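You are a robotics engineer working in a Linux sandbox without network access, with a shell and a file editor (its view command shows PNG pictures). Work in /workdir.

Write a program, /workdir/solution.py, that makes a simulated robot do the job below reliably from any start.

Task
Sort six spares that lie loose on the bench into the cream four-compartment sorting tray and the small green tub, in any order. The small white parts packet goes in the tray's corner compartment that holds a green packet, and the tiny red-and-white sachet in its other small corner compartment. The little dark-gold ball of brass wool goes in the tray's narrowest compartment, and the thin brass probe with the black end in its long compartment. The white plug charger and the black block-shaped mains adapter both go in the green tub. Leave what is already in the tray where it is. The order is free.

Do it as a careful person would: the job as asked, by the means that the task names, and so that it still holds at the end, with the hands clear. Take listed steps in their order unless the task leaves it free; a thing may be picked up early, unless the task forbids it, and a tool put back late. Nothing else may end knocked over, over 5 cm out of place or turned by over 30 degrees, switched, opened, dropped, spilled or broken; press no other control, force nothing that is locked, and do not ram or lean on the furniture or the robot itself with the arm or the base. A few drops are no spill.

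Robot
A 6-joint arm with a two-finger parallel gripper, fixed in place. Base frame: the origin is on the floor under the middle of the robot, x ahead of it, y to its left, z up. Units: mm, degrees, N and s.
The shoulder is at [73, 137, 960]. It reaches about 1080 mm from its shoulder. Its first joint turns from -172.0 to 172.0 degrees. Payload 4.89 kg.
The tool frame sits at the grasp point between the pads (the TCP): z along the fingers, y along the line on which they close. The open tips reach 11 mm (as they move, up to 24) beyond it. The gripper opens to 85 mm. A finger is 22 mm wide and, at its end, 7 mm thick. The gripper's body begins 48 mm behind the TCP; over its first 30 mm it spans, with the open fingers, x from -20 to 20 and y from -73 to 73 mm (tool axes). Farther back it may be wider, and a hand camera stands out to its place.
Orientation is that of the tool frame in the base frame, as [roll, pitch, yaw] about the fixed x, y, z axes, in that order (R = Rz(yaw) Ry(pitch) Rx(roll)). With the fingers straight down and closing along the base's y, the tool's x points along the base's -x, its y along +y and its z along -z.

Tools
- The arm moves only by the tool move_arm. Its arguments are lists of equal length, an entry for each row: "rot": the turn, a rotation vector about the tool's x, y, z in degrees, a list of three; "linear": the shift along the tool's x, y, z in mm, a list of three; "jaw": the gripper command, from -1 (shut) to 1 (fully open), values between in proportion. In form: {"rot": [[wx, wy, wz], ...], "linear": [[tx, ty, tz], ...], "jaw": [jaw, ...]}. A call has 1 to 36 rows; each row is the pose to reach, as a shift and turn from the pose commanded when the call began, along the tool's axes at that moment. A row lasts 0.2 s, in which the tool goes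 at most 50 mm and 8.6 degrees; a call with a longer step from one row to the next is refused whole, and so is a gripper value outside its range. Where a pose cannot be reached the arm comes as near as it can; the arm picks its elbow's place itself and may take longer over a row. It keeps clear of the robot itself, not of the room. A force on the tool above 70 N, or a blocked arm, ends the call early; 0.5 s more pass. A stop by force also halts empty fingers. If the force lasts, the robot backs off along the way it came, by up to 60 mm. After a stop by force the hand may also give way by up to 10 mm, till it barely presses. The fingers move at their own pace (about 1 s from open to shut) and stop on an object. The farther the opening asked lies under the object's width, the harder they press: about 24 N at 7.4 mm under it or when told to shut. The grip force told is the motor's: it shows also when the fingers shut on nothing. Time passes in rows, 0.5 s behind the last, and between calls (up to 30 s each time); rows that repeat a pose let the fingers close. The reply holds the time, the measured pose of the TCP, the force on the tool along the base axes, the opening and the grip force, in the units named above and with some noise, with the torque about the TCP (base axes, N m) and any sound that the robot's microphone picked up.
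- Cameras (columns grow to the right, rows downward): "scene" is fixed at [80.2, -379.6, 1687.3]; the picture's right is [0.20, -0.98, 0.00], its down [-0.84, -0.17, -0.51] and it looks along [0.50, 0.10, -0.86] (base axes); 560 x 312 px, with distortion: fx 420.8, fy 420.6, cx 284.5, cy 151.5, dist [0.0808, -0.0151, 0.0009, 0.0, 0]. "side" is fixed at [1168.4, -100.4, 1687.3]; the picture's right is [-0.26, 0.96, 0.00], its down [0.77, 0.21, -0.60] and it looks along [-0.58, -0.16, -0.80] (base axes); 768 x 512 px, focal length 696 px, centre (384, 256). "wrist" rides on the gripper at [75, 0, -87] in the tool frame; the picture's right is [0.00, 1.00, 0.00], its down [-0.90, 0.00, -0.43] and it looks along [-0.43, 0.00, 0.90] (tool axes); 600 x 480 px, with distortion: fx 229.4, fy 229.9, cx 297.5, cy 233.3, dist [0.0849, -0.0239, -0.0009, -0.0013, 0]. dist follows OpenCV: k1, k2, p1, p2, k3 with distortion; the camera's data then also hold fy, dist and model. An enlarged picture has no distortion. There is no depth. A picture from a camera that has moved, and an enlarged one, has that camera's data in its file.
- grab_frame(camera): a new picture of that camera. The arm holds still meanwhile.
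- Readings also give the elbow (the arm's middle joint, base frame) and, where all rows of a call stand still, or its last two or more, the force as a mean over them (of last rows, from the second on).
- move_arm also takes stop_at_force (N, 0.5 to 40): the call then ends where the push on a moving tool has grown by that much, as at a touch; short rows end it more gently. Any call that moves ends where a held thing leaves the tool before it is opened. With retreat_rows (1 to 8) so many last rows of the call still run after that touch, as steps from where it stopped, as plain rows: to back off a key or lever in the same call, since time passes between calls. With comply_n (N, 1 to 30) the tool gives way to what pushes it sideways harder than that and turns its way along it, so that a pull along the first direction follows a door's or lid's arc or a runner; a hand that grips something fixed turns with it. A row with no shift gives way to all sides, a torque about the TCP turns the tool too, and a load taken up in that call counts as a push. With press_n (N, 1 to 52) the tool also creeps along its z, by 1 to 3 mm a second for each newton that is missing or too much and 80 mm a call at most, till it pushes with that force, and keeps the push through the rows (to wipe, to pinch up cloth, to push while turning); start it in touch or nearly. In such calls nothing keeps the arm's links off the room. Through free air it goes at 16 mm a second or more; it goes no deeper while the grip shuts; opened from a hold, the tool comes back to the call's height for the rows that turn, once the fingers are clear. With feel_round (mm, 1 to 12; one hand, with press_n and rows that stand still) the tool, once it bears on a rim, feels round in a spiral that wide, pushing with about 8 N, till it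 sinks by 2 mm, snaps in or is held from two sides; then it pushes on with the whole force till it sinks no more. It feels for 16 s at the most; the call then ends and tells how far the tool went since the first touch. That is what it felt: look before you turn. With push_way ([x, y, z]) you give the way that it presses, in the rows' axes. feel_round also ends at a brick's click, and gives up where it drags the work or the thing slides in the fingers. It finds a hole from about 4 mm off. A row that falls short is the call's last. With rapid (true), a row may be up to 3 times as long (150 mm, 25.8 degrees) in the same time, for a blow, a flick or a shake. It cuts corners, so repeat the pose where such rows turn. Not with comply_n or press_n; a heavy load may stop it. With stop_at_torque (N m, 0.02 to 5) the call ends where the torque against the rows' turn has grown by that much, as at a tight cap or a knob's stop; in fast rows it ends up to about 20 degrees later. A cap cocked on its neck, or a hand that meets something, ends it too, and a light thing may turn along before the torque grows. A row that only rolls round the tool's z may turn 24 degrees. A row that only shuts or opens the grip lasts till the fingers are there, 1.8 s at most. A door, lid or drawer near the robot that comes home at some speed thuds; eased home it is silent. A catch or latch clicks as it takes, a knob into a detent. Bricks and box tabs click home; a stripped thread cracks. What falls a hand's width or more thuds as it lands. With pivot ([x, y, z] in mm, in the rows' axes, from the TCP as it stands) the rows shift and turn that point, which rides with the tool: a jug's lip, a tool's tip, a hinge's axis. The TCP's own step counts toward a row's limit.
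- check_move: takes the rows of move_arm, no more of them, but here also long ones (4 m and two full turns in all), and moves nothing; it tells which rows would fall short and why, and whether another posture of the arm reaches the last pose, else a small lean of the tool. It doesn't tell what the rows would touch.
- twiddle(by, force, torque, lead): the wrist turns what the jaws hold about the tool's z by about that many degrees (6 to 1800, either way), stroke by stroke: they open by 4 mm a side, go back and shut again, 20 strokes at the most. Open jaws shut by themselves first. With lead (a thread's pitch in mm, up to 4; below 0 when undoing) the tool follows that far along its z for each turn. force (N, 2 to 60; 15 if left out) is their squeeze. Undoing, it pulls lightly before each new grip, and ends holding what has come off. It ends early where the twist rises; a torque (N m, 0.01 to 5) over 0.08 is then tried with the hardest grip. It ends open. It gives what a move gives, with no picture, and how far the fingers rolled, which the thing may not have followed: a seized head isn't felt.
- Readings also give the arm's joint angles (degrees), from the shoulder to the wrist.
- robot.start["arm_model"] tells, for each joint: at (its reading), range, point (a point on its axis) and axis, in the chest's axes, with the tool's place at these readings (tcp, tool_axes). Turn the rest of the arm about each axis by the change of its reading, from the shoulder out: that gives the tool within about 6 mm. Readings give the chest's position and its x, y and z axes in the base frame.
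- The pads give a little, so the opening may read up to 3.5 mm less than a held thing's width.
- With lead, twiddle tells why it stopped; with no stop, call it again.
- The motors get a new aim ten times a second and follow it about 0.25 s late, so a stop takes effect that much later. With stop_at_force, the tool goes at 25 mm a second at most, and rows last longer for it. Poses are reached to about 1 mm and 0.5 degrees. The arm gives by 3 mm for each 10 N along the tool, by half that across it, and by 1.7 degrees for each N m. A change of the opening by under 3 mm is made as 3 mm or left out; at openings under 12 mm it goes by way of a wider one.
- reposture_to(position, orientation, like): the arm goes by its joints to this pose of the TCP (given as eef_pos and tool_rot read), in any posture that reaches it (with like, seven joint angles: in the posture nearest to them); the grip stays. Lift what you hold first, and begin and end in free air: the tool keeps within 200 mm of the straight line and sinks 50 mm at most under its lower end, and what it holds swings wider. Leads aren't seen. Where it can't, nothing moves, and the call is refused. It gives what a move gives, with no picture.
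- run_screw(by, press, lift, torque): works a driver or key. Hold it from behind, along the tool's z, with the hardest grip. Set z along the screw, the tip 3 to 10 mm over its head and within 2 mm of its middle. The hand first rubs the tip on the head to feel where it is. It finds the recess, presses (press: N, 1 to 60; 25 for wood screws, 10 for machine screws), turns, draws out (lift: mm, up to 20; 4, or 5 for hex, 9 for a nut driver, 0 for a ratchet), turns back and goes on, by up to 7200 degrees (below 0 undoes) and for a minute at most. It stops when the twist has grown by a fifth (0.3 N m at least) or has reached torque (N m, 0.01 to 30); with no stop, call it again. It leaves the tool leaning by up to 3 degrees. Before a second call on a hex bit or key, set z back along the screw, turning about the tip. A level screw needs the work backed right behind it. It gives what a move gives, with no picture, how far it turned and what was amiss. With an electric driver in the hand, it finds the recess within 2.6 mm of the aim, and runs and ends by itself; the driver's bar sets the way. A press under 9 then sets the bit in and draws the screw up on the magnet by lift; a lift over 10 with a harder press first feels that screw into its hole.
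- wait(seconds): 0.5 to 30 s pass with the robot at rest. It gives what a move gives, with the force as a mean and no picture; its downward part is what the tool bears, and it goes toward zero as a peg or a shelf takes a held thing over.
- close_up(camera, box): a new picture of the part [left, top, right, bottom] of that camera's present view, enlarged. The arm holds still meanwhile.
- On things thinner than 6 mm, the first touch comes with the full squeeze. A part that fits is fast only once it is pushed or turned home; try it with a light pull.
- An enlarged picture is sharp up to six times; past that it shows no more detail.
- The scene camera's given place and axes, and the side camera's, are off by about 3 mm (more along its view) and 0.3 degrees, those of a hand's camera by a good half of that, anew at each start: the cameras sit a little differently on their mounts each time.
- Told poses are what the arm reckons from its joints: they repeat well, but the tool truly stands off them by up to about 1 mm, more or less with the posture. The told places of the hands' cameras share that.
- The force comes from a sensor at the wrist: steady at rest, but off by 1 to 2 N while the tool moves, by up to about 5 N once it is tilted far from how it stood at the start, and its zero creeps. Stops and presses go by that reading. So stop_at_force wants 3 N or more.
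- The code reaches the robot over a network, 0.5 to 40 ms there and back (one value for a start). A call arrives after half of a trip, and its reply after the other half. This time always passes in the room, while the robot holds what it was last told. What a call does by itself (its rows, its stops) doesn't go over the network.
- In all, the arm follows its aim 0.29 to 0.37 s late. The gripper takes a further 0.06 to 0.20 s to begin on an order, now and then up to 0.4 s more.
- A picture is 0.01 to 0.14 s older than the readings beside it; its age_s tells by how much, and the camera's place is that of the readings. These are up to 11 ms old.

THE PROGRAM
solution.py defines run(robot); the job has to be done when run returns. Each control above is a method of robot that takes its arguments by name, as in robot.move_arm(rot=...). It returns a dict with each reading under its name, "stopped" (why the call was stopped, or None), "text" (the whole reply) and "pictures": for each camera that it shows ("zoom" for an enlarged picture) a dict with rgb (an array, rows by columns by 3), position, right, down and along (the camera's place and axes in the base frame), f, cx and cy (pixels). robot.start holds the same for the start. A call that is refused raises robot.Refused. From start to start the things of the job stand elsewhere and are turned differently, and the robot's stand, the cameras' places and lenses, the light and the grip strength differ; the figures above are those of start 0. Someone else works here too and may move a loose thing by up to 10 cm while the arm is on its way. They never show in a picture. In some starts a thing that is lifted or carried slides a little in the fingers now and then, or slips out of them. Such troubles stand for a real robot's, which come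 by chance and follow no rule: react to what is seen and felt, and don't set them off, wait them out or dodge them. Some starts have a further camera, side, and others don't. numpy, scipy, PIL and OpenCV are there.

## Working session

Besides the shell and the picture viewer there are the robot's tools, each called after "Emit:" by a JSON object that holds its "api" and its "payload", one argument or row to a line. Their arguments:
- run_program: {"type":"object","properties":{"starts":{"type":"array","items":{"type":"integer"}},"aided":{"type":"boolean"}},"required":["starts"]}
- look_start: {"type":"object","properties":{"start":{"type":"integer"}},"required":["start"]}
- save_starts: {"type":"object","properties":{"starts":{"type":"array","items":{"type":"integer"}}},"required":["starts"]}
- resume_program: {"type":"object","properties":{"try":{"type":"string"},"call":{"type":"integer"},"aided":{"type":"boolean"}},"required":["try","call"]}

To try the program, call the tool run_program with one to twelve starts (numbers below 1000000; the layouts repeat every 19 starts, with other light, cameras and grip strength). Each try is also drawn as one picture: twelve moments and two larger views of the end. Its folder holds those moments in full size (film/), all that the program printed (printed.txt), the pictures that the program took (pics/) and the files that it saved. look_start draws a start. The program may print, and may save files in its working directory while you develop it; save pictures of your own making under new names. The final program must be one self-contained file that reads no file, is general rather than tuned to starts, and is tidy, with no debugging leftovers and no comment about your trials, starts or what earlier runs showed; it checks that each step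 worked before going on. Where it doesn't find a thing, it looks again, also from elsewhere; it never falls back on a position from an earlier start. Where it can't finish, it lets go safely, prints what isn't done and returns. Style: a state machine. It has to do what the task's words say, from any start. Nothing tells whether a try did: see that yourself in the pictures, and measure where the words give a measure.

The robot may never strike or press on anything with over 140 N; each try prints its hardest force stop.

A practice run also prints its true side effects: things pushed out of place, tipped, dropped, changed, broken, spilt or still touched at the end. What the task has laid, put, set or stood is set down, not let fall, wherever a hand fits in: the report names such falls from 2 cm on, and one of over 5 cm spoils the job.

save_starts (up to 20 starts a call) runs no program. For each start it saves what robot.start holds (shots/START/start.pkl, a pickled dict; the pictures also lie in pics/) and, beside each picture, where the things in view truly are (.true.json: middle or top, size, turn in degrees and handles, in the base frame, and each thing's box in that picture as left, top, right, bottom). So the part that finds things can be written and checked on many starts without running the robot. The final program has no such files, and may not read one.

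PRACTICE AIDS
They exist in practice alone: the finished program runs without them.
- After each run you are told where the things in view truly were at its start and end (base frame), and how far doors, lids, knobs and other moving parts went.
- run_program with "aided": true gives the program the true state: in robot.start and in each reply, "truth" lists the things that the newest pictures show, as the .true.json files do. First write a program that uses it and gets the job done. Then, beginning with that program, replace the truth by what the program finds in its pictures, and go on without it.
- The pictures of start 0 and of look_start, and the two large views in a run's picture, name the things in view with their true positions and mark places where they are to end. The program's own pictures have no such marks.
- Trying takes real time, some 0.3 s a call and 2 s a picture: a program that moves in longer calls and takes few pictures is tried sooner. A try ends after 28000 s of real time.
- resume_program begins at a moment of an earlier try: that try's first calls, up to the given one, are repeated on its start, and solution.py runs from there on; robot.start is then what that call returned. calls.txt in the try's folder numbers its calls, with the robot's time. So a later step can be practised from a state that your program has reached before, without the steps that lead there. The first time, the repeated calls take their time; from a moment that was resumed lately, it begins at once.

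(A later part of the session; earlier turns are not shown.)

Emit:
{"api": "run_program", "payload": {
  "starts": [1030,1055,1094,1037],
  "aided": true
}}

```text
start 1030: the program ran to its end; ended at 335 s after 216 calls; force stops 0; side effects: none; picture: runs/036_start1030/film.png
truly, at the start (base frame, mm): plug charger middle [619.0, -337.0, 762.0], turned 95.0 degrees; green tub top [849.0, -71.0, 752.0], turned -135.0 degrees; mains adapter middle [807.0, -152.0, 763.0], turned 128.0 degrees; brass wool ball middle [480.0, -281.0, 760.0], turned 51.0 degrees; front middle compartment top [731.0, -465.0, 752.0], turned -144.0 degrees; brass probe middle [726.0, -174.0, 754.0], turned -135.0 degrees; long back compartment top [790.0, -542.0, 752.0], turned -144.0 degrees; paste sachet middle [695.0, -102.0, 752.0], turned -140.0 degrees; front left compartment top [789.0, -423.0, 752.0], turned -144.0 degrees; narrow parts packet middle [638.0, -56.0, 759.0], turned 74.0 degrees; front right compartment top [675.0, -505.0, 752.0], turned -144.0 degrees
truly, at the end (base frame, mm): plug charger middle [842.0, -77.0, 773.0], turned 45.0 degrees; green tub top [849.0, -70.0, 752.0], turned -135.0 degrees; mains adapter middle [869.0, -50.0, 765.0], turned 136.0 degrees; brass wool ball middle [711.0, -450.0, 763.0], turned 117.0 degrees; front middle compartment top [731.0, -465.0, 752.0], turned -144.0 degrees; brass probe middle [752.0, -565.0, 756.0], turned -84.0 degrees; long back compartment top [790.0, -542.0, 752.0], turned -144.0 degrees; paste sachet middle [756.0, -409.0, 756.0], turned -144.0 degrees; front left compartment top [789.0, -423.0, 752.0], turned -144.0 degrees; narrow parts packet middle [665.0, -483.0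, 761.0], turned -54.0 degrees; front right compartment top [675.0, -505.0, 752.0], turned -144.0 degrees; sorting tray middle [757.0, -496.0, 762.0], turned -144.0 degrees; charging board middle [786.0, -543.0, 755.0], turned -125.0 degrees; camera cover middle [756.0, -487.0, 755.0], turned -53.0 degrees; charging board middle [800.0, -539.0, 753.0], turned -52.0 degrees; camera cover middle [752.0, -487.0, 753.0], turned -46.0 degrees
truly, parts that move: top storage box front latch turns from 0 (shut) to 80 (open) degrees: 0 at the start, 0 to 0 on the way, 0 at the end; middle storage box front latch turns from 0 (shut) to 80 (open) degrees: 0 at the start, 0 to 0 on the way, 0 at the end; temperature up key slides from 0 (shut) to 2 (open) mm: -0 at the start, -0 to -0 on the way, -0 at the end; temperature down key slides from 0 (shut) to 2 (open) mm: -0 at the start, -0 to -0 on the way, -0 at the end; bottom storage box front latch turns from 0 (shut) to 80 (open) degrees: 0 at the start, 0 to 0 on the way, 0 at the end; separator power switch turns from -12 (shut) to 12 (open) degrees: -12 at the start, -12 to -12 on the way, -12 at the end; vacuum button slides from 0 (shut) to 2 (open) mm: -0 at the start, -0 to -0 on the way, -0 at the end; top storage box lid turns from 0 (shut) to 170 (open) degrees: -0 at the start, -0 to -0 on the way, -0 at the end
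the fingers shut to 0.0 mm, not on the packet; all six spares are sorted

start 1055: the program ran to its end; ended at 309 s after 190 calls; force stops 0; side effects: none; picture: runs/036_start1055/film.png
truly, at the start (base frame, mm): plug charger middle [643.0, -170.0, 762.0], turned -76.0 degrees; green tub top [813.0, -35.0, 752.0], turned -135.0 degrees; mains adapter middle [754.0, 113.0, 763.0], turned 162.0 degrees; brass wool ball middle [509.0, -382.0, 760.0], turned -97.0 degrees; front middle compartment top [696.0, -429.0, 752.0], turned -144.0 degrees; brass probe middle [690.0, -138.0, 754.0], turned -135.0 degrees; long back compartment top [755.0, -507.0, 752.0], turned -144.0 degrees; paste sachet middle [402.0, -252.0, 752.0], turned -77.0 degrees; front left compartment top [753.0, -388.0, 752.0], turned -144.0 degrees; narrow parts packet middle [699.0, -235.0, 759.0], turned 9.0 degrees; front right compartment top [640.0, -470.0, 752.0], turned -144.0 degrees; middle storage box front latch middle [565.0, -696.0, 906.0], turned to 0.0 degrees (shut 0.0, open 80.0); temperature up key middle [481.0, -628.0, 802.0], slid to -0.0 (shut 0.0, open 2.0); top storage box front latch middle [563.0, -716.0, 938.0], turned to 0.0 degrees (shut 0.0, open 80.0); bottom storage box front latch middle [566.0, -683.0, 873.0], turned to 0.0 degrees (shut 0.0, open 80.0); temperature down key middle [481.0, -628.0, 786.0], slid to -0.0 (shut 0.0, open 2.0)
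truly, at the end (base frame, mm): plug charger middle [808.0, -40.0, 774.0], turned 45.0 degrees; green tub top [813.0, -35.0, 752.0], turned -135.0 degrees; mains adapter middle [833.0, -14.0, 765.0], turned 136.0 degrees; brass wool ball middle [678.0, -414.0, 763.0], turned -26.0 degrees; front middle compartment top [696.0, -429.0, 752.0], turned -144.0 degrees; brass probe middle [718.0, -529.0, 756.0], turned -84.0 degrees; long back compartment top [755.0, -507.0, 752.0], turned -144.0 degrees; paste sachet middle [730.0, -384.0, 755.0], turned 43.0 degrees; front left compartment top [753.0, -388.0, 752.0], turned -144.0 degrees; narrow parts packet middle [625.0, -453.0, 761.0], turned -54.0 degrees; front right compartment top [640.0, -470.0, 752.0], turned -144.0 degrees; charging board middle [751.0, -508.0, 755.0], turned -125.0 degrees; sorting tray middle [721.0, -461.0, 762.0], turned -144.0 degrees; charging board middle [765.0, -503.0, 753.0], turned -52.0 degrees; camera cover middle [720.0, -452.0, 755.0], turned -53.0 degrees; camera cover middle [717.0, -451.0, 753.0], turned -46.0 degrees
truly, parts that move: middle storage box front latch turns from 0 (shut) to 80 (open) degrees: 0 at the start, 0 to 0 on the way, 0 at the end; temperature up key slides from 0 (shut) to 2 (open) mm: -0 at the start, -0 to -0 on the way, -0 at the end; top storage box front latch turns from 0 (shut) to 80 (open) degrees: 0 at the start, 0 to 0 on the way, 0 at the end; bottom storage box front latch turns from 0 (shut) to 80 (open) degrees: 0 at the start, 0 to 0 on the way, 0 at the end; temperature down key slides from 0 (shut) to 2 (open) mm: -0 at the start, -0 to -0 on the way, -0 at the end; top storage box lid turns from 0 (shut) to 170 (open) degrees: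 -0 at the start, -0 to -0 on the way, -0 at the end; middle storage box lid turns from 0 (shut) to 170 (open) degrees: -0 at the start, -0 to -0 on the way, -0 at the end; front carton flap turns from 0 (shut) to 190 (open) degrees: 172 at the start, 172 to 172 on the way, 172 at the end
CARRY: Slipped ; all six spares are sorted

start 1094: the program ran to its end; ended at 324 s after 195 calls; force stops 0; side effects: none; picture: runs/036_start1094/film.png
truly, at the start (base frame, mm): plug charger middle [550.0, -56.0, 762.0], turned -21.0 degrees; green tub top [813.0, -35.0, 752.0], turned -135.0 degrees; mains adapter middle [493.0, -125.0, 763.0], turned -124.0 degrees; brass wool ball middle [571.0, -330.0, 760.0], turned -22.0 degrees; front middle compartment top [696.0, -429.0, 752.0], turned -144.0 degrees; brass probe middle [690.0, -138.0, 754.0], turned -135.0 degrees; long back compartment top [755.0, -507.0, 752.0], turned -144.0 degrees; paste sachet middle [740.0, -134.0, 752.0], turned 180.0 degrees; front left compartment top [753.0, -388.0, 752.0], turned -144.0 degrees; narrow parts packet middle [397.0, -240.0, 759.0], turned -7.0 degrees; front right compartment top [640.0, -470.0, 752.0], turned -144.0 degrees; temperature up key middle [481.0, -628.0, 802.0], slid to -0.0 (shut 0.0, open 2.0); middle storage box front latch middle [565.0, -696.0, 906.0], turned to 0.0 degrees (shut 0.0, open 80.0); top storage box front latch middle [563.0, -716.0, 938.0], turned to 0.0 degrees (shut 0.0, open 80.0); temperature down key middle [481.0, -628.0, 786.0], slid to -0.0 (shut 0.0, open 2.0); separator power switch middle [460.0, -649.0, 796.0], turned to -12.0 degrees (shut -12.0, open 12.0)
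truly, at the end (base frame, mm): plug charger middle [806.0, -42.0, 773.0], turned 45.0 degrees; green tub top [813.0, -35.0, 752.0], turned -135.0 degrees; mains adapter middle [832.0, -15.0, 765.0], turned 135.0 degrees; brass wool ball middle [675.0, -414.0, 763.0], turned 45.0 degrees; front middle compartment top [696.0, -429.0, 752.0], turned -144.0 degrees; brass probe middle [718.0, -529.0, 756.0], turned -84.0 degrees; long back compartment top [755.0, -507.0, 752.0], turned -144.0 degrees; paste sachet middle [729.0, -384.0, 755.0], turned -137.0 degrees; front left compartment top [754.0, -388.0, 752.0], turned -144.0 degrees; narrow parts packet middle [626.0, -456.0, 761.0], turned -54.0 degrees; front right compartment top [640.0, -470.0, 752.0], turned -144.0 degrees; charging board middle [751.0, -508.0, 755.0], turned -125.0 degrees; sorting tray middle [721.0, -461.0, 762.0], turned -144.0 degrees; charging board middle [765.0, -503.0, 753.0], turned -52.0 degrees; camera cover middle [720.0, -452.0, 755.0], turned -53.0 degrees; camera cover middle [717.0, -451.0, 753.0], turned -46.0 degrees
truly, parts that move: temperature up key slides from 0 (shut) to 2 (open) mm: -0 at the start, -0 to -0 on the way, -0 at the end; middle storage box front latch turns from 0 (shut) to 80 (open) degrees: 0 at the start, 0 to 0 on the way, 0 at the end; top storage box front latch turns from 0 (shut) to 80 (open) degrees: 0 at the start, 0 to 0 on the way, 0 at the end; temperature down key slides from 0 (shut) to 2 (open) mm: -0 at the start, -0 to -0 on the way, -0 at the end; separator power switch turns from -12 (shut) to 12 (open) degrees: -12 at the start, -12 to -12 on the way, -12 at the end; bottom storage box front latch turns from 0 (shut) to 80 (open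) degrees: 0 at the start, 0 to 0 on the way, 0 at the end; top storage box lid turns from 0 (shut) to 170 (open) degrees: -0 at the start, -0 to -0 on the way, -0 at the end; middle storage box lid turns from 0 (shut) to 170 (open) degrees: -0 at the start, -0 to -0 on the way, -0 at the end
the fingers shut to 14.3 mm, not on the sachet; all six spares are sorted

start 1037: the program ran to its end; ended at 285 s after 182 calls; force stops 0; side effects: none; picture: runs/036_start1037/film.png
truly, at the start (base frame, mm): plug charger middle [550.0, -56.0, 762.0], turned -21.0 degrees; green tub top [813.0, -35.0, 752.0], turned -135.0 degrees; mains adapter middle [493.0, -125.0, 763.0], turned -124.0 degrees; brass wool ball middle [571.0, -330.0, 760.0], turned -22.0 degrees; front middle compartment top [696.0, -429.0, 752.0], turned -144.0 degrees; brass probe middle [690.0, -138.0, 754.0], turned -135.0 degrees; long back compartment top [755.0, -507.0, 752.0], turned -144.0 degrees; paste sachet middle [740.0, -134.0, 752.0], turned 180.0 degrees; front left compartment top [753.0, -388.0, 752.0], turned -144.0 degrees; narrow parts packet middle [397.0, -240.0, 759.0], turned -7.0 degrees; front right compartment top [640.0, -470.0, 752.0], turned -144.0 degrees; good parts tub middle [813.0, -35.0, 770.0], turned -135.0 degrees
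truly, at the end (base frame, mm): plug charger middle [809.0, -39.0, 774.0], turned 46.0 degrees; green tub top [815.0, -33.0, 752.0], turned -135.0 degrees; mains adapter middle [837.0, -17.0, 765.0], turned 135.0 degrees; brass wool ball middle [677.0, -413.0, 763.0], turned 45.0 degrees; front middle compartment top [696.0, -429.0, 752.0], turned -144.0 degrees; brass probe middle [718.0, -528.0, 756.0], turned -84.0 degrees; long back compartment top [755.0, -507.0, 752.0], turned -144.0 degrees; paste sachet middle [727.0, -382.0, 755.0], turned -136.0 degrees; front left compartment top [753.0, -388.0, 752.0], turned -144.0 degrees; narrow parts packet middle [627.0, -454.0, 761.0], turned -54.0 degrees; front right compartment top [640.0, -470.0, 752.0], turned -144.0 degrees; charging board middle [751.0, -508.0, 755.0], turned -125.0 degrees; sorting tray middle [721.0, -461.0, 762.0], turned -144.0 degrees; charging board middle [765.0, -503.0, 753.0], turned -52.0 degrees; camera cover middle [720.0, -452.0, 755.0], turned -53.0 degrees; camera cover middle [717.0, -451.0, 753.0], turned -46.0 degrees
truly, parts that move: front carton flap turns from 0 (shut) to 190 (open) degrees: 172 at the start, 172 to 172 on the way, 172 at the end; carton lid turns from 0 (shut) to 200 (open) degrees: 187.2 at the start, 187.2 to 187.2 on the way, 187.2 at the end; top storage box front latch turns from 0 (shut) to 80 (open) degrees: 0 at the start, 0 to 0 on the way, 0 at the end; separator power switch turns from -12 (shut) to 12 (open) degrees: -12 at the start, -12 to -12 on the way, -12 at the end; temperature up key slides from 0 (shut) to 2 (open) mm: -0 at the start, -0 to -0 on the way, -0 at the end; temperature down key slides from 0 (shut) to 2 (open) mm: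 -0 at the start, -0 to -0 on the way, -0 at the end
all six spares are sorted
```

```bash
cd /workdir/dev; ls; cat build.sh; ./build.sh; cd ..; wc solution.py; awk 'length>120' solution.py | wc -l; grep -n -i -E "truth|open\(|pickle|debug|imwrite|\.save" solution.py; md5sum solution.py
```

```text
arm.py
build.sh
calib.py
data.py
dbg.py
ev.py
ev1.py
exp1.py
expo.py
lib0.py
mont.py
mp.py
p1_head.py
p2_see.py
p3_plan.py
p4_arm.py
p4_arm.v1
p5_job.py
p5_job.v1
p6_debug.py
p7_drop.py
p8_putback.py
sh.py
slides.py
sm.py
t_burn.py
t_chg.py
t_gain.py
t_hand.py
t_see.py
t_tray.py
t_tray2.py
tp.py
vis0.py
#!/bin/bash
cd /workdir/dev; cat p1_head.py p2_see.py p3_plan.py p4_arm.py p5_job.py > ../solution.py
[ "$1" = debug ] && cat p6_debug.py >> ../solution.py
[ "$1" = drop ] && cat p6_debug.py p7_drop.py >> ../solution.py
python3 -m py_compile ../solution.py && rm -rf ../__pycache__
 1455  8402 70135 solution.py
0
f3a1842d0d9d25bea7ec804a4020fa3b  solution.py
```

```bash
cd /workdir; cp solution.py /tmp/final_v3.py; sed -n 1,520p solution.py
```

```text
"""Sorts six loose spares into the four-compartment tray and the green tub.

Everything is found with the hand camera, by fitting the known outline of each
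thing to a colour cue. A state machine (class Job) takes the spares one by one:
look, grasp, carry, set down, check. Units: mm, degrees, N; base frame.
"""
from dataclasses import dataclass, replace
from enum import Enum, auto
from itertools import islice, product

import cv2
import numpy as np
from scipy.spatial.transform import Rotation

BENCH = 750.0           # height of the bench top
FLOOR = BENCH + 2.0     # height of the floors of the tray and the tub


# ---------------------------------------------------------------- geometry

def unit(angle):
    """The level unit vector at this angle from the x axis."""
    return np.stack([np.cos(np.radians(angle)), np.sin(np.radians(angle))], -1)


def axes(angle):
    """Rows: the x and y axes of a level frame that is turned by this angle."""
    return np.array([unit(angle), unit(angle + 90)])


def bearing(vector):
    return float(np.degrees(np.arctan2(vector[1], vector[0])))


def wrap(angle, period=360.0):
    return (angle + period / 2) % period - period / 2


def at_height(xy, z):
    xy = np.asarray(xy, float)
    return np.concatenate([xy, np.broadcast_to(z, xy.shape[:-1])[..., None]], -1)


def grid(xs, ys):
    return np.stack(np.meshgrid(xs, ys), -1).astype(float)


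def box_distance(points, half, radius=0.0):
    """Signed distance from a centred, rounded rectangle; negative inside."""
    over = np.abs(points) - half + radius
    return np.linalg.norm(np.maximum(over, 0), axis=-1) + np.minimum(over.max(-1), 0) - radius


def rounded_outline(length, width, radius, count=12):
    """Points on a rounded rectangle and their normals, each as [side, point, xy]."""
    points, normals = [], []
    for side in range(4):
        out, along = (length / 2, width / 2) if side % 2 == 0 else (width / 2, length / 2)
        arc = unit(np.r_[-33.0, -15.0, np.zeros(count), 15.0, 33.0])
        spread = np.r_[-1, -1, np.linspace(-0.9, 0.9, count), 1, 1] * (along - radius)
        core = np.c_[np.full(count + 4, out - radius), spread]
        points.append((core + radius * arc) @ axes(90 * side))
        normals.append(arc @ axes(90 * side))
    return np.array(points), np.array(normals)


# ---------------------------------------------------------------- things

def hues(rgb):
    """How much redder than green, and greener than blue, as log ratios."""
    logs = np.log(rgb + 4.0)
    return logs[..., 0] - logs[..., 1], logs[..., 1] - logs[..., 2]


def whiteness(rgb):
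    return np.clip(np.log(rgb[..., 2] + 4.0) - 2.5 * np.abs(hues(rgb)[0] + 0.02), 3.0, None)


def cool_whiteness(rgb):
    """Like whiteness, but low on cream too."""
    return np.clip(np.log(rgb[..., 2] + 4.0), 3.8, None) - 8 * np.clip(np.abs(hues(rgb)[0] + 0.025) - 0.025, 0, 0.1)


def blackness(rgb):
    return np.clip(-0.5 * np.log(rgb[..., 1] + 4.0) - 2 * np.abs(hues(rgb)[0]), -3.0, -1.9)


def redness(rgb):
    red, green, blue = np.moveaxis(rgb, -1, 0)
    return np.clip((red - green - 2 * np.maximum(green - blue, 0)) / 100, 0.2, None)


def goldness(rgb):
    warm, yellow = hues(rgb)
    return np.clip(yellow - 0.7 * np.abs(warm - 0.25), -0.05, 0.8)


def oliveness(rgb):
    return np.minimum(goldness(rgb), 0.3)


def greenness(rgb):
    return np.clip(-hues(rgb)[0], -0.3, 0.6)


@dataclass(frozen=True)
class Kind:
    """What a thing looks like."""
    sizes: tuple        # length, width and height for each way it can lie
    corner: float       # radius of the outline's corners
    bevel: float        # its widest part lies this far inside its top and bottom
    cue: object         # colour measure that is high on the thing
    contrast: float     # step in the cue that counts as a clear edge
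    colour: object      # tells from the two hues and the green level whether a spot has its colour
    share: float        # least share of its top that has this colour
    taper: float = 0.0  # how much its foot is set in from its rim
    fuzz: float = 0.0   # how ragged its outline is


KINDS = {
    "tray": Kind(((246.5, 210.5, 25),), 35, 0, whiteness, 0.3,
                 lambda a, b, g: (abs(a - 0.05) < 0.11) & (abs(b - 0.06) < 0.12) & (g > 95), 0.5, taper=12),
    "tub": Kind(((108, 78, 40),), 12, 0, greenness, 0.25,
                lambda a, b, g: a < -0.15, 0.1, taper=6),
    "adapter": Kind(((50, 35, 26), (50, 26, 35), (35, 26, 50)), 8, 7, blackness, 0.2,
                    lambda a, b, g: (abs(a + 0.02) < 0.12) & (abs(b) < 0.12) & (g < 125), 0.75),
    "charger": Kind(((43, 36, 24), (43, 24, 36)), 6, 5, whiteness, 0.25,
                    lambda a, b, g: (abs(a) < 0.08) & (abs(b) < 0.08) & (b - a < 0.07) & (g > 120), 0.85),
    "packet": Kind(((60, 36, 17),), 1, 8.5, cool_whiteness, 0.17,
                   lambda a, b, g: (abs(a + 0.04) < 0.08) & (abs(b - 0.06) < 0.12) & (g > 110), 0.75),
    # The sachet is found by its red half, and the probe by its brass barrel.
    "sachet": Kind(((40, 8, 5),), 0.5, 2.5, redness, 0.2,
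                   lambda a, b, g: (a > 0.35) & (b < 0.15), 0.5),
    "probe": Kind(((62, 8, 8),), 0.5, 4, goldness, 0.15,
                  lambda a, b, g: (abs(a - 0.3) < 0.22) & (b > a + 0.05) & (b > 0.25), 0.45),
    "ball": Kind(((24, 24, 21),), 12, 10.5, oliveness, 0.08,
                 lambda a, b, g: (a > 0) & (b > a - 0.1) & (b > 0.06) & (g < 160), 0.85, fuzz=2.0),
}
SPARES = ("adapter", "charger", "packet", "sachet", "probe", "ball")
LOOKALIKES = {"charger": "packet", "packet": "charger"}
PRONG_LENGTH, PRONG_OFFSET = 19.0, 9.5
PROBE_ENDS = 18.0       # how far the probe's tip and end may stand out of its barrel


@dataclass(frozen=True)
class Thing:
    """Where a thing lies. The charger's yaw points along its prongs."""
    name: str
    xy: np.ndarray
    yaw: float
    size: tuple
    base: float = BENCH
    score: float = 0.0

    def to_base(self, points):
        return np.asarray(points, float) @ axes(self.yaw) + self.xy

    def to_own(self, points):
        return (np.asarray(points, float) - self.xy) @ axes(self.yaw).T


# ---------------------------------------------------------------- seeing

class View:
    """A white-balanced picture of the hand camera that knows where the hand hides it."""

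    def __init__(self, picture, white, shift, holding):
        self.camera = picture
        self.position = np.asarray(picture["position"], float) + shift
        self.axes = np.array([picture["right"], picture["down"], picture["along"]], float)
        self.brightest = 255 / white.max()
        self.rgb = np.minimum(picture["rgb"] / white, self.brightest).astype(np.float32)
        self.holding = holding
        self.cues = {}

    def grain(self, xy):
        """Millimetres per pixel on the bench at this place."""
        return np.linalg.norm(at_height(xy, BENCH) - self.position) / self.camera["f"]

    def cue(self, kind):
        if (kind.cue, kind.fuzz) not in self.cues:
            blur = max(0.7, kind.fuzz / self.grain(self.position[:2]))
            self.cues[kind.cue, kind.fuzz] = kind.cue(cv2.GaussianBlur(self.rgb, (0, 0), blur))
        return self.cues[kind.cue, kind.fuzz]

    def sample(self, image, points):
        """The image's values at these points of the room, and which of them are in sight."""
        camera = self.camera
        x, y, depth = np.moveaxis((points - self.position) @ self.axes.T, -1, 0)
        x, y = x / np.maximum(depth, 1), y / np.maximum(depth, 1)
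        seen = y < 0.075 + 0.5 * np.maximum(np.abs(x) - 0.55, 0)
        if self.holding:
            seen &= (np.abs(x) > 0.25) | (y < -0.25)
        if camera.get("dist") is not None:
            k1, k2, p1, p2, k3 = camera["dist"]
            r2 = np.minimum(x * x + y * y, 3.0)
            gain = 1 + r2 * (k1 + r2 * (k2 + r2 * k3))
            x, y = (x * gain + 2 * p1 * x * y + p2 * (r2 + 2 * x * x),
                    y * gain + 2 * p2 * x * y + p1 * (r2 + 2 * y * y))
        column = camera["f"] * x + camera["cx"] - 0.5
        row = camera.get("fy", camera["f"]) * y + camera["cy"] - 0.5
        seen &= (column > 0) & (row > 0) & (column < image.shape[1] - 1) & (row < image.shape[0] - 1)
        maps = [m.reshape(-1, m.shape[-1]).astype(np.float32) for m in (column, row)]
        values = cv2.remap(image, *maps, cv2.INTER_LINEAR, borderMode=cv2.BORDER_REPLICATE)
        return values.reshape(seen.shape + image.shape[2:]), seen

    def colours(self, thing, points, height):
        """The colours at these points of a thing's own frame."""
        return self.sample(self.rgb, at_height(thing.to_base(points), thing.base + height))[0]


def silhouette(view, thing):
    """A thing's outline as this view has it: own xy, normals and heights."""
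    kind = KINDS[thing.name]
    length, width, height = thing.size
    top, normals = rounded_outline(length, width, min(kind.corner, width / 2))
    foot = top - kind.taper * normals
    levels = thing.base + height - kind.bevel, thing.base + kind.bevel
    eye = thing.to_own(view.position[:2])
    slants = [np.arctan(((ring - eye) * normals).sum(-1) / (view.position[2] - level))
              for ring, level in zip((top, foot), levels)]
    upper, slant = slants[0] >= slants[1], np.maximum(*slants)
    points = np.where(upper[..., None], top, foot) - kind.bevel * (1 - np.cos(slant))[..., None] * normals
    return points, normals, np.where(upper, *levels) + kind.bevel * np.sin(slant)


def edge_steps(view, kind, outline, poses, span):
    """The cue's fall across an outline, in clear edges, for each pose (x, y, yaw, growth)."""
    points, normals, heights = outline
    x, y, yaw, growth = poses.T[..., None, None]
    spots = np.stack([points @ [1, 1j] + (growth + offset) * (normals @ [1, 1j])
                      for offset in (-min(span, kind.sizes[0][1] / 2), span)])
    spots = spots * np.exp(1j * np.radians(yaw)) + x + 1j * y
    values, seen = view.sample(view.cue(kind), at_height(np.stack([spots.real, spots.imag], -1), heights))
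    seen = seen.all(0)
    return (values[0] - values[1]) / kind.contrast * seen, seen


def fit(view, thing, whole=True):
    """Moves a thing's outline on to its edges in the view and scores how well it lies on them.

    With whole, every side has to show; else only the part that is in sight counts.
    """
    kind, length, grain = KINDS[thing.name], thing.size[0], view.grain(thing.xy)
    outline = silhouette(view, thing)
    finest = max(0.8, 1.2 * grain, 1.5 * kind.fuzz)
    slack = 0.6 + 0.6 * grain + 0.008 * length + kind.fuzz / 2 + (0 if thing.name in SPARES else 3)
    nudges = np.stack(np.meshgrid(*[[0.0, -1.0, 1.0]] * 4), -1).reshape(-1, 4)
    pose = np.array([*thing.xy, thing.yaw, 0.0])
    for step in (6, 3, 3, 1.5, 1.5, 0.8, 0.4, 0.2)[thing.size[1] < 30:]:
        poses = pose + nudges * [step, step, np.degrees(2 * step / length), step / 2]
        poses[:, 3] = np.clip(poses[:, 3], -slack, slack)
        steps, seen = edge_steps(view, kind, outline, poses, max(finest, 1.3 * step))
        pose = poses[np.argmax(np.arcsinh(steps).sum((1, 2)) / (seen.sum((1, 2)) + 4))]
    (near,), (seen,) = edge_steps(view, kind, outline, pose[None], finest + 0.8)
    (far,), _ = edge_steps(view, kind, outline, pose[None], 2.2 * (finest + 0.8))
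    sharpness = np.clip(near / np.maximum(0.7 * far, 0.1), 0, 1)
    sides = (np.tanh(np.maximum(near, 0)) * sharpness ** 2).sum(1)
    if whole:
        score = (sides.mean() + sides.min()) / 2 / seen.shape[1]
    else:
        score = sides.sum() / max(seen.sum(), 0.25 * seen.size)
    return replace(thing, xy=pose[:2], yaw=float(pose[2]), score=float(score))


def likely_places(view, name, centre, radius, base):
    """Yields the places within a radius where the cue stands out in the thing's shape, best first."""
    kind = KINDS[name]
    length, width, height = kind.sizes[0]
    cell = float(np.clip(width / 10, 1.3, 4.0))
    border = max(4.0, width / 8)
    ticks = np.arange(-radius - length, radius + length, cell)
    offsets = grid(ticks, ticks)
    plan, seen = view.sample(view.cue(kind), at_height(centre + offsets, base + 0.7 * height))
    wanted = seen & (np.linalg.norm(offsets, axis=-1) < radius)
    if not wanted.any():
        return
    plan[~seen] = np.percentile(plan[seen], 20)
    half = int((np.hypot(length, width) / 2 + border) / cell) + 1
    rows, columns = np.nonzero(wanted)
    crop = np.s_[max(rows.min() - half, 0):rows.max() + half, max(columns.min() - half, 0):columns.max() + half]
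    plan, wanted, offsets = plan[crop], wanted[crop], offsets[crop]
    stencil = grid(*[np.arange(-half, half + 1) * cell] * 2)
    yaws = np.arange(0, 180, 7.5 if max(length / width, length / 40) > 4 else 15 if length > width else 180)
    answers = []
    for yaw in yaws:
        distance = box_distance(stencil @ axes(yaw).T, np.array([length, width]) / 2, kind.corner)
        inside, around = (distance < 0) & (distance > -2 * border - 12), (distance >= 0) & (distance < border)
        answers.append(cv2.filter2D(plan, -1, inside / inside.sum() - around / around.sum()))
    answer = np.where(wanted, np.max(answers, 0), -np.inf)
    for _ in range(40):
        peak = np.unravel_index(np.argmax(answer), answer.shape)
        if answer[peak] < 0.2 * kind.contrast:
            return
        yaw = float(yaws[np.argmax([each[peak] for each in answers])])
        yield Thing(name, centre + offsets[peak], yaw, kind.sizes[0], base)
        answer[np.linalg.norm(offsets - offsets[peak], axis=-1) < 0.4 * length] = -np.inf


def top_patch(thing):
    """Points of a thing's own frame that cover the middle of its top."""
    return grid(np.linspace(-0.38, 0.38, 15) * thing.size[0], np.linspace(-0.32, 0.32, 9) * thing.size[1])


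def colour_share(view, thing):
    """The share of a thing's top that has its colour, over the share that it needs."""
    kind = KINDS[thing.name]
    rgb = view.colours(thing, top_patch(thing), thing.size[2] - kind.bevel / 2)
    return kind.colour(*hues(rgb), rgb[..., 1]).mean() / kind.share


def burnt_out(view, thing):
    """Whether the picture is mostly pure white at a thing's place, so that a white thing cannot show."""
    return np.median(view.colours(thing, top_patch(thing), thing.size[2]).min(-1)) > 0.95 * view.brightest


def bench_share(view, points):
    """For each row of points, the share that shows the bare, dark red bench top."""
    rgb, seen = view.sample(view.rgb, at_height(points, BENCH))
    warm, yellow = hues(rgb)
    return (seen & (warm > 0.1) & (warm < 1.0) & (yellow < 0.5 * warm + 0.02)).mean(-1)


def line_strength(view, thing, patch, height):
    """How much a thin line that runs along the rows of this patch stands out."""
    profile = np.median(np.log(view.colours(thing, patch, height) + 4), 1)
    return np.abs(profile - np.linspace(profile[0], profile[-1], len(profile))).mean()


def with_white_half(view, stripe):
    """The whole sachet, if a white stripe lies beside this red one."""
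    for side in (-1, 1):
        rgb = view.colours(stripe, grid(np.linspace(-16, 16, 9), side * np.linspace(6.5, 9.5, 3)), 3)
        beyond = view.colours(stripe, grid(np.linspace(-16, 16, 9), -side * np.linspace(6.5, 9.5, 3)), 3)
        white = np.median(whiteness(rgb))
        if white > 4.6 and white > np.median(whiteness(beyond)):
            return replace(stripe, xy=stripe.to_base([0, 4 * side]), size=(40, 16, 5))
    return None


def facing_prongs(view, body):
    """The charger with its yaw along the prongs: at their end two thin lines stand out."""
    _, width, height = body.size
    prongs = [(s * PRONG_OFFSET, height / 2) if width > height else (0, height / 2 + s * PRONG_OFFSET)
              for s in (-1, 1)]
    stretch, across = body.size[0] / 2 + np.linspace(6, 15, 8), np.linspace(-5, 5, 21)
    ahead, behind = (min(line_strength(view, body, grid(end * stretch, offset + across), level)
                         for offset, level in prongs) for end in (1, -1))
    return body if ahead >= behind else replace(body, yaw=body.yaw + 180)


def best_fit(view, guess):
    """The best fit near a guess, which may be off along a slim thing, or a squat thing's wrong way round."""
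    length, width, _ = guess.size
    if length > 2 * width:
        starts = [replace(guess, xy=guess.to_base([shift * length, 0])) for shift in (-0.18, 0.18)]
    else:
        starts = [replace(guess, yaw=guess.yaw + turn) for turn in (90, 45, -45) if length > width]
    best = fit(view, guess)
    for start in starts:
        if 0.1 < best.score < 0.85:
            best = max(best, fit(view, start), key=lambda each: each.score)
    if 0.2 < best.score < 0.85:
        others = [fit(view, replace(best, size=size, yaw=best.yaw + turn))
                  for size in KINDS[guess.name].sizes[1:] for turn in (0, 90)]
        best = max([best] + others, key=lambda each: each.score + 0.15 * (each is best))
    return best


def is_lookalike(view, thing):
    """Whether the other white thing fits this place better."""
    if thing.name not in LOOKALIKES or thing.score > 0.93:
        return False
    places = likely_places(view, LOOKALIKES[thing.name], thing.xy, 18, thing.base)
    rivals = [best_fit(view, place) for place in islice(places, 1)]
    return any(rival.score > thing.score and colour_share(view, rival) >= 1 for rival in rivals)


def bench_about(view, thing):
    """The share of bare bench in what lies round the thing."""
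    ring = thing.xy + (np.hypot(*thing.size[:2]) / 2 + 10) * unit(np.arange(0, 360, 10.0))
    return bench_share(view, ring[None])[0]


def on_bench(view, thing):
    return bench_about(view, thing) > 0.3


def find(view, name, centre, radius, base=BENCH, least=0.6, possible=lambda view, thing: True):
    """Every sighting of a thing at a possible place within a radius, the best first."""
    places = likely_places(view, name, np.asarray(centre, float), radius, base)
    sightings = []
    for guess in islice((place for place in places if colour_share(view, place) > 0.6 and possible(view, place)), 6):
        if any(np.linalg.norm(guess.xy - seen.xy) < 0.6 * seen.size[0] and seen.score > 0.85 for seen in sightings):
            continue
        thing = best_fit(view, guess)
        if thing.score < least or colour_share(view, thing) < 1:
            continue
        if not possible(view, thing) or is_lookalike(view, thing):
            continue
        if name == "sachet":
            thing = with_white_half(view, thing)
        elif name == "charger":
            thing = facing_prongs(view, thing)
        if thing is not None:
            sightings.append(thing)
    return distinct(sightings)


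def distinct(sightings):
    """The sightings, best first, without the repeats of one place."""
    ranked = sorted(sightings, key=lambda each: -each.score)
    return [thing for k, thing in enumerate(ranked)
            if all(np.linalg.norm(thing.xy - better.xy) > 0.6 * thing.size[0] for better in ranked[:k])]


def has_moved(view, container):
    """Whether the view has a fair part of a container's expected outline, and mostly no edge there."""
    pose = np.array([[*container.xy, container.yaw, 0.0]])
    steps, seen = edge_steps(view, KINDS[container.name], silhouette(view, container), pose, 5.0)
    return seen.sum() >= 6 and (steps > 0.7).sum() < 0.5 * seen.sum()


def slide_in_hand(view, thing):
    """How far a held thing lies along its length from where it is expected; 0 if its ends do not show."""
    kind = KINDS[thing.name]
    points, normals, heights = (part[::2, 4:-4] for part in silhouette(view, thing))
    slides = np.arange(-24, 24.1, 0.5)
    ends = points + slides[:, None, None, None] * [1, 0]
    inner, outer = (view.sample(view.cue(kind), at_height(thing.to_base(ends + reach * normals), heights))[0]
                    for reach in (-2.5, 2.5))
    steps = np.median(inner - outer, -1) / kind.contrast
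    best = np.argmax(np.arcsinh(2 * steps).sum(1) - np.abs(slides) / 20)
    return float(slides[best]) if steps[best].min() > 0.5 else 0.0


def white_balance(picture):
    """The camera's colour cast and over- or underexposure, from the gripper's grey body at the picture's foot."""
    rows, columns = picture["rgb"].shape[:2]
    body = picture["rgb"][int(0.88 * rows):int(0.98 * rows), int(0.4 * columns):int(0.6 * columns)]
    tint = body.reshape(-1, 3).mean(0) / [1.045, 1.0, 0.97]
    return tint / np.clip(tint[1], 33, 42)


# ---------------------------------------------------------------- the tray and the tub

# The tray's own x runs along its length, and its y toward the three small compartments.
TRAY_INSIDE, TRAY_INSIDE_CORNER = np.array([112.0, 96.0]), 25.0
DIVIDER_HEIGHT = 21.0
DIVIDERS = (((-112, -16.5), (112, -16.5)), ((-29.5, -16.5), (-29.5, 96)), ((26, -16.5), (26, 96)))
COMPARTMENTS = {                                # least x, least y, greatest x, greatest y
    "first corner": (-120, -14, -32, 104),
    "narrow": (-27, -14, 23.5, 104),
    "second corner": (28.5, -14, 120, 104),
    "long": (-120, -104, 120, -19),
}
CELL = 1.5
TRAY_PLAN = grid(np.arange(-123, 123.1, CELL), np.arange(-105, 105.1, CELL))
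TUB_INSIDE = np.array([46.5, 33.5])             # half sizes, a little above its floor
CHARGER_TILT = 24.0


def room_in(compartment, points):
    """How far these points of the tray's frame lie inside a compartment's walls."""
    low, high = np.reshape(COMPARTMENTS[compartment], (2, 2))
    return -np.maximum(box_distance(points - (low + high) / 2, (high - low) / 2),
                       box_distance(points, TRAY_INSIDE, TRAY_INSIDE_CORNER))


def facing_dividers(view, tray):
    """The tray, turned the way round in which its dividers lie where the view shows them."""
    def evidence(turned):
        total = 0.0
        for start, end in np.array(DIVIDERS, float):
            across = np.linspace(-7, 7, 29)[:, None, None] * unit(bearing(end - start) + 90)
            total += line_strength(view, turned, np.linspace(start, end, 40)[4:-4] + across, DIVIDER_HEIGHT)
        return total
    return max(tray, replace(tray, yaw=tray.yaw + 180), key=evidence)


def tray_contents(view, tray):
    """Which cells of the tray's plan are taken, and the compartment for each of its spares."""
    rgb = view.colours(tray, TRAY_PLAN, 4)
    warm, yellow = hues(cv2.GaussianBlur(rgb, (0, 0), 0.8))
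    floor = np.max([room_in(name, TRAY_PLAN) for name in COMPARTMENTS], 0) > 2
    warmer, yellower = warm - np.median(warm[floor]), yellow - np.median(yellow[floor])
    taken = (warmer + yellower < -0.035) | (np.abs(warmer) + np.abs(yellower) > 0.11)
    taken |= rgb[..., 1] < 0.55 * np.median(rgb[floor][:, 1])
    taken = cv2.morphologyEx((taken & floor).astype(np.uint8), cv2.MORPH_CLOSE, np.ones((7, 7), np.uint8))
    taken = cv2.medianBlur(taken, 3) > 0
    green = {name: np.sum((warm < -0.3) & (room_in(name, TRAY_PLAN) > 0)) * CELL ** 2
             for name in ("first corner", "second corner")}
    without_green, with_green = sorted(green, key=green.get)
    if green[with_green] < 300:
        return taken, None
    return taken, {"packet": with_green, "sachet": without_green, "ball": "narrow", "probe": "long"}


def hue_change(before, now, thing):
    """How much the part of the tray's floor behind a thing differs between two pairs of view and tray."""
    view, tray = now
    eye = view.position
    stretch = (eye[2] - BENCH - 4) / (eye[2] - thing.base - thing.size[2] / 2)
    behind = tray.to_own(eye[:2] + stretch * (thing.to_base(top_patch(thing)) - eye[:2]))
    first, second = (np.array(hues(view.colours(tray, behind, 4))) for view, tray in (before, now))
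    return np.abs(second - first).sum(0).mean()


def footprint(thing):
    """Half the length and width that a thing covers, with its thin ends."""
    ends = {"probe": PROBE_ENDS, "charger": PRONG_LENGTH}.get(thing.name, 0.0)
    return np.array([thing.size[0] / 2 + ends, thing.size[1] / 2])


def free_spot(compartment, taken, thing, grasp):
    """Where in the tray's frame (xy, yaw) the thing and the fingers have the most room."""
    room = room_in(compartment, TRAY_PLAN).astype(np.float32)
    clear = cv2.distanceTransform((~taken | (room < 0)).astype(np.uint8), cv2.DIST_L2, 5) * CELL
    crowding = np.exp(-clear / 3).astype(np.float32)
    stencil = grid(*[np.arange(-36, 37) * CELL] * 2)
```

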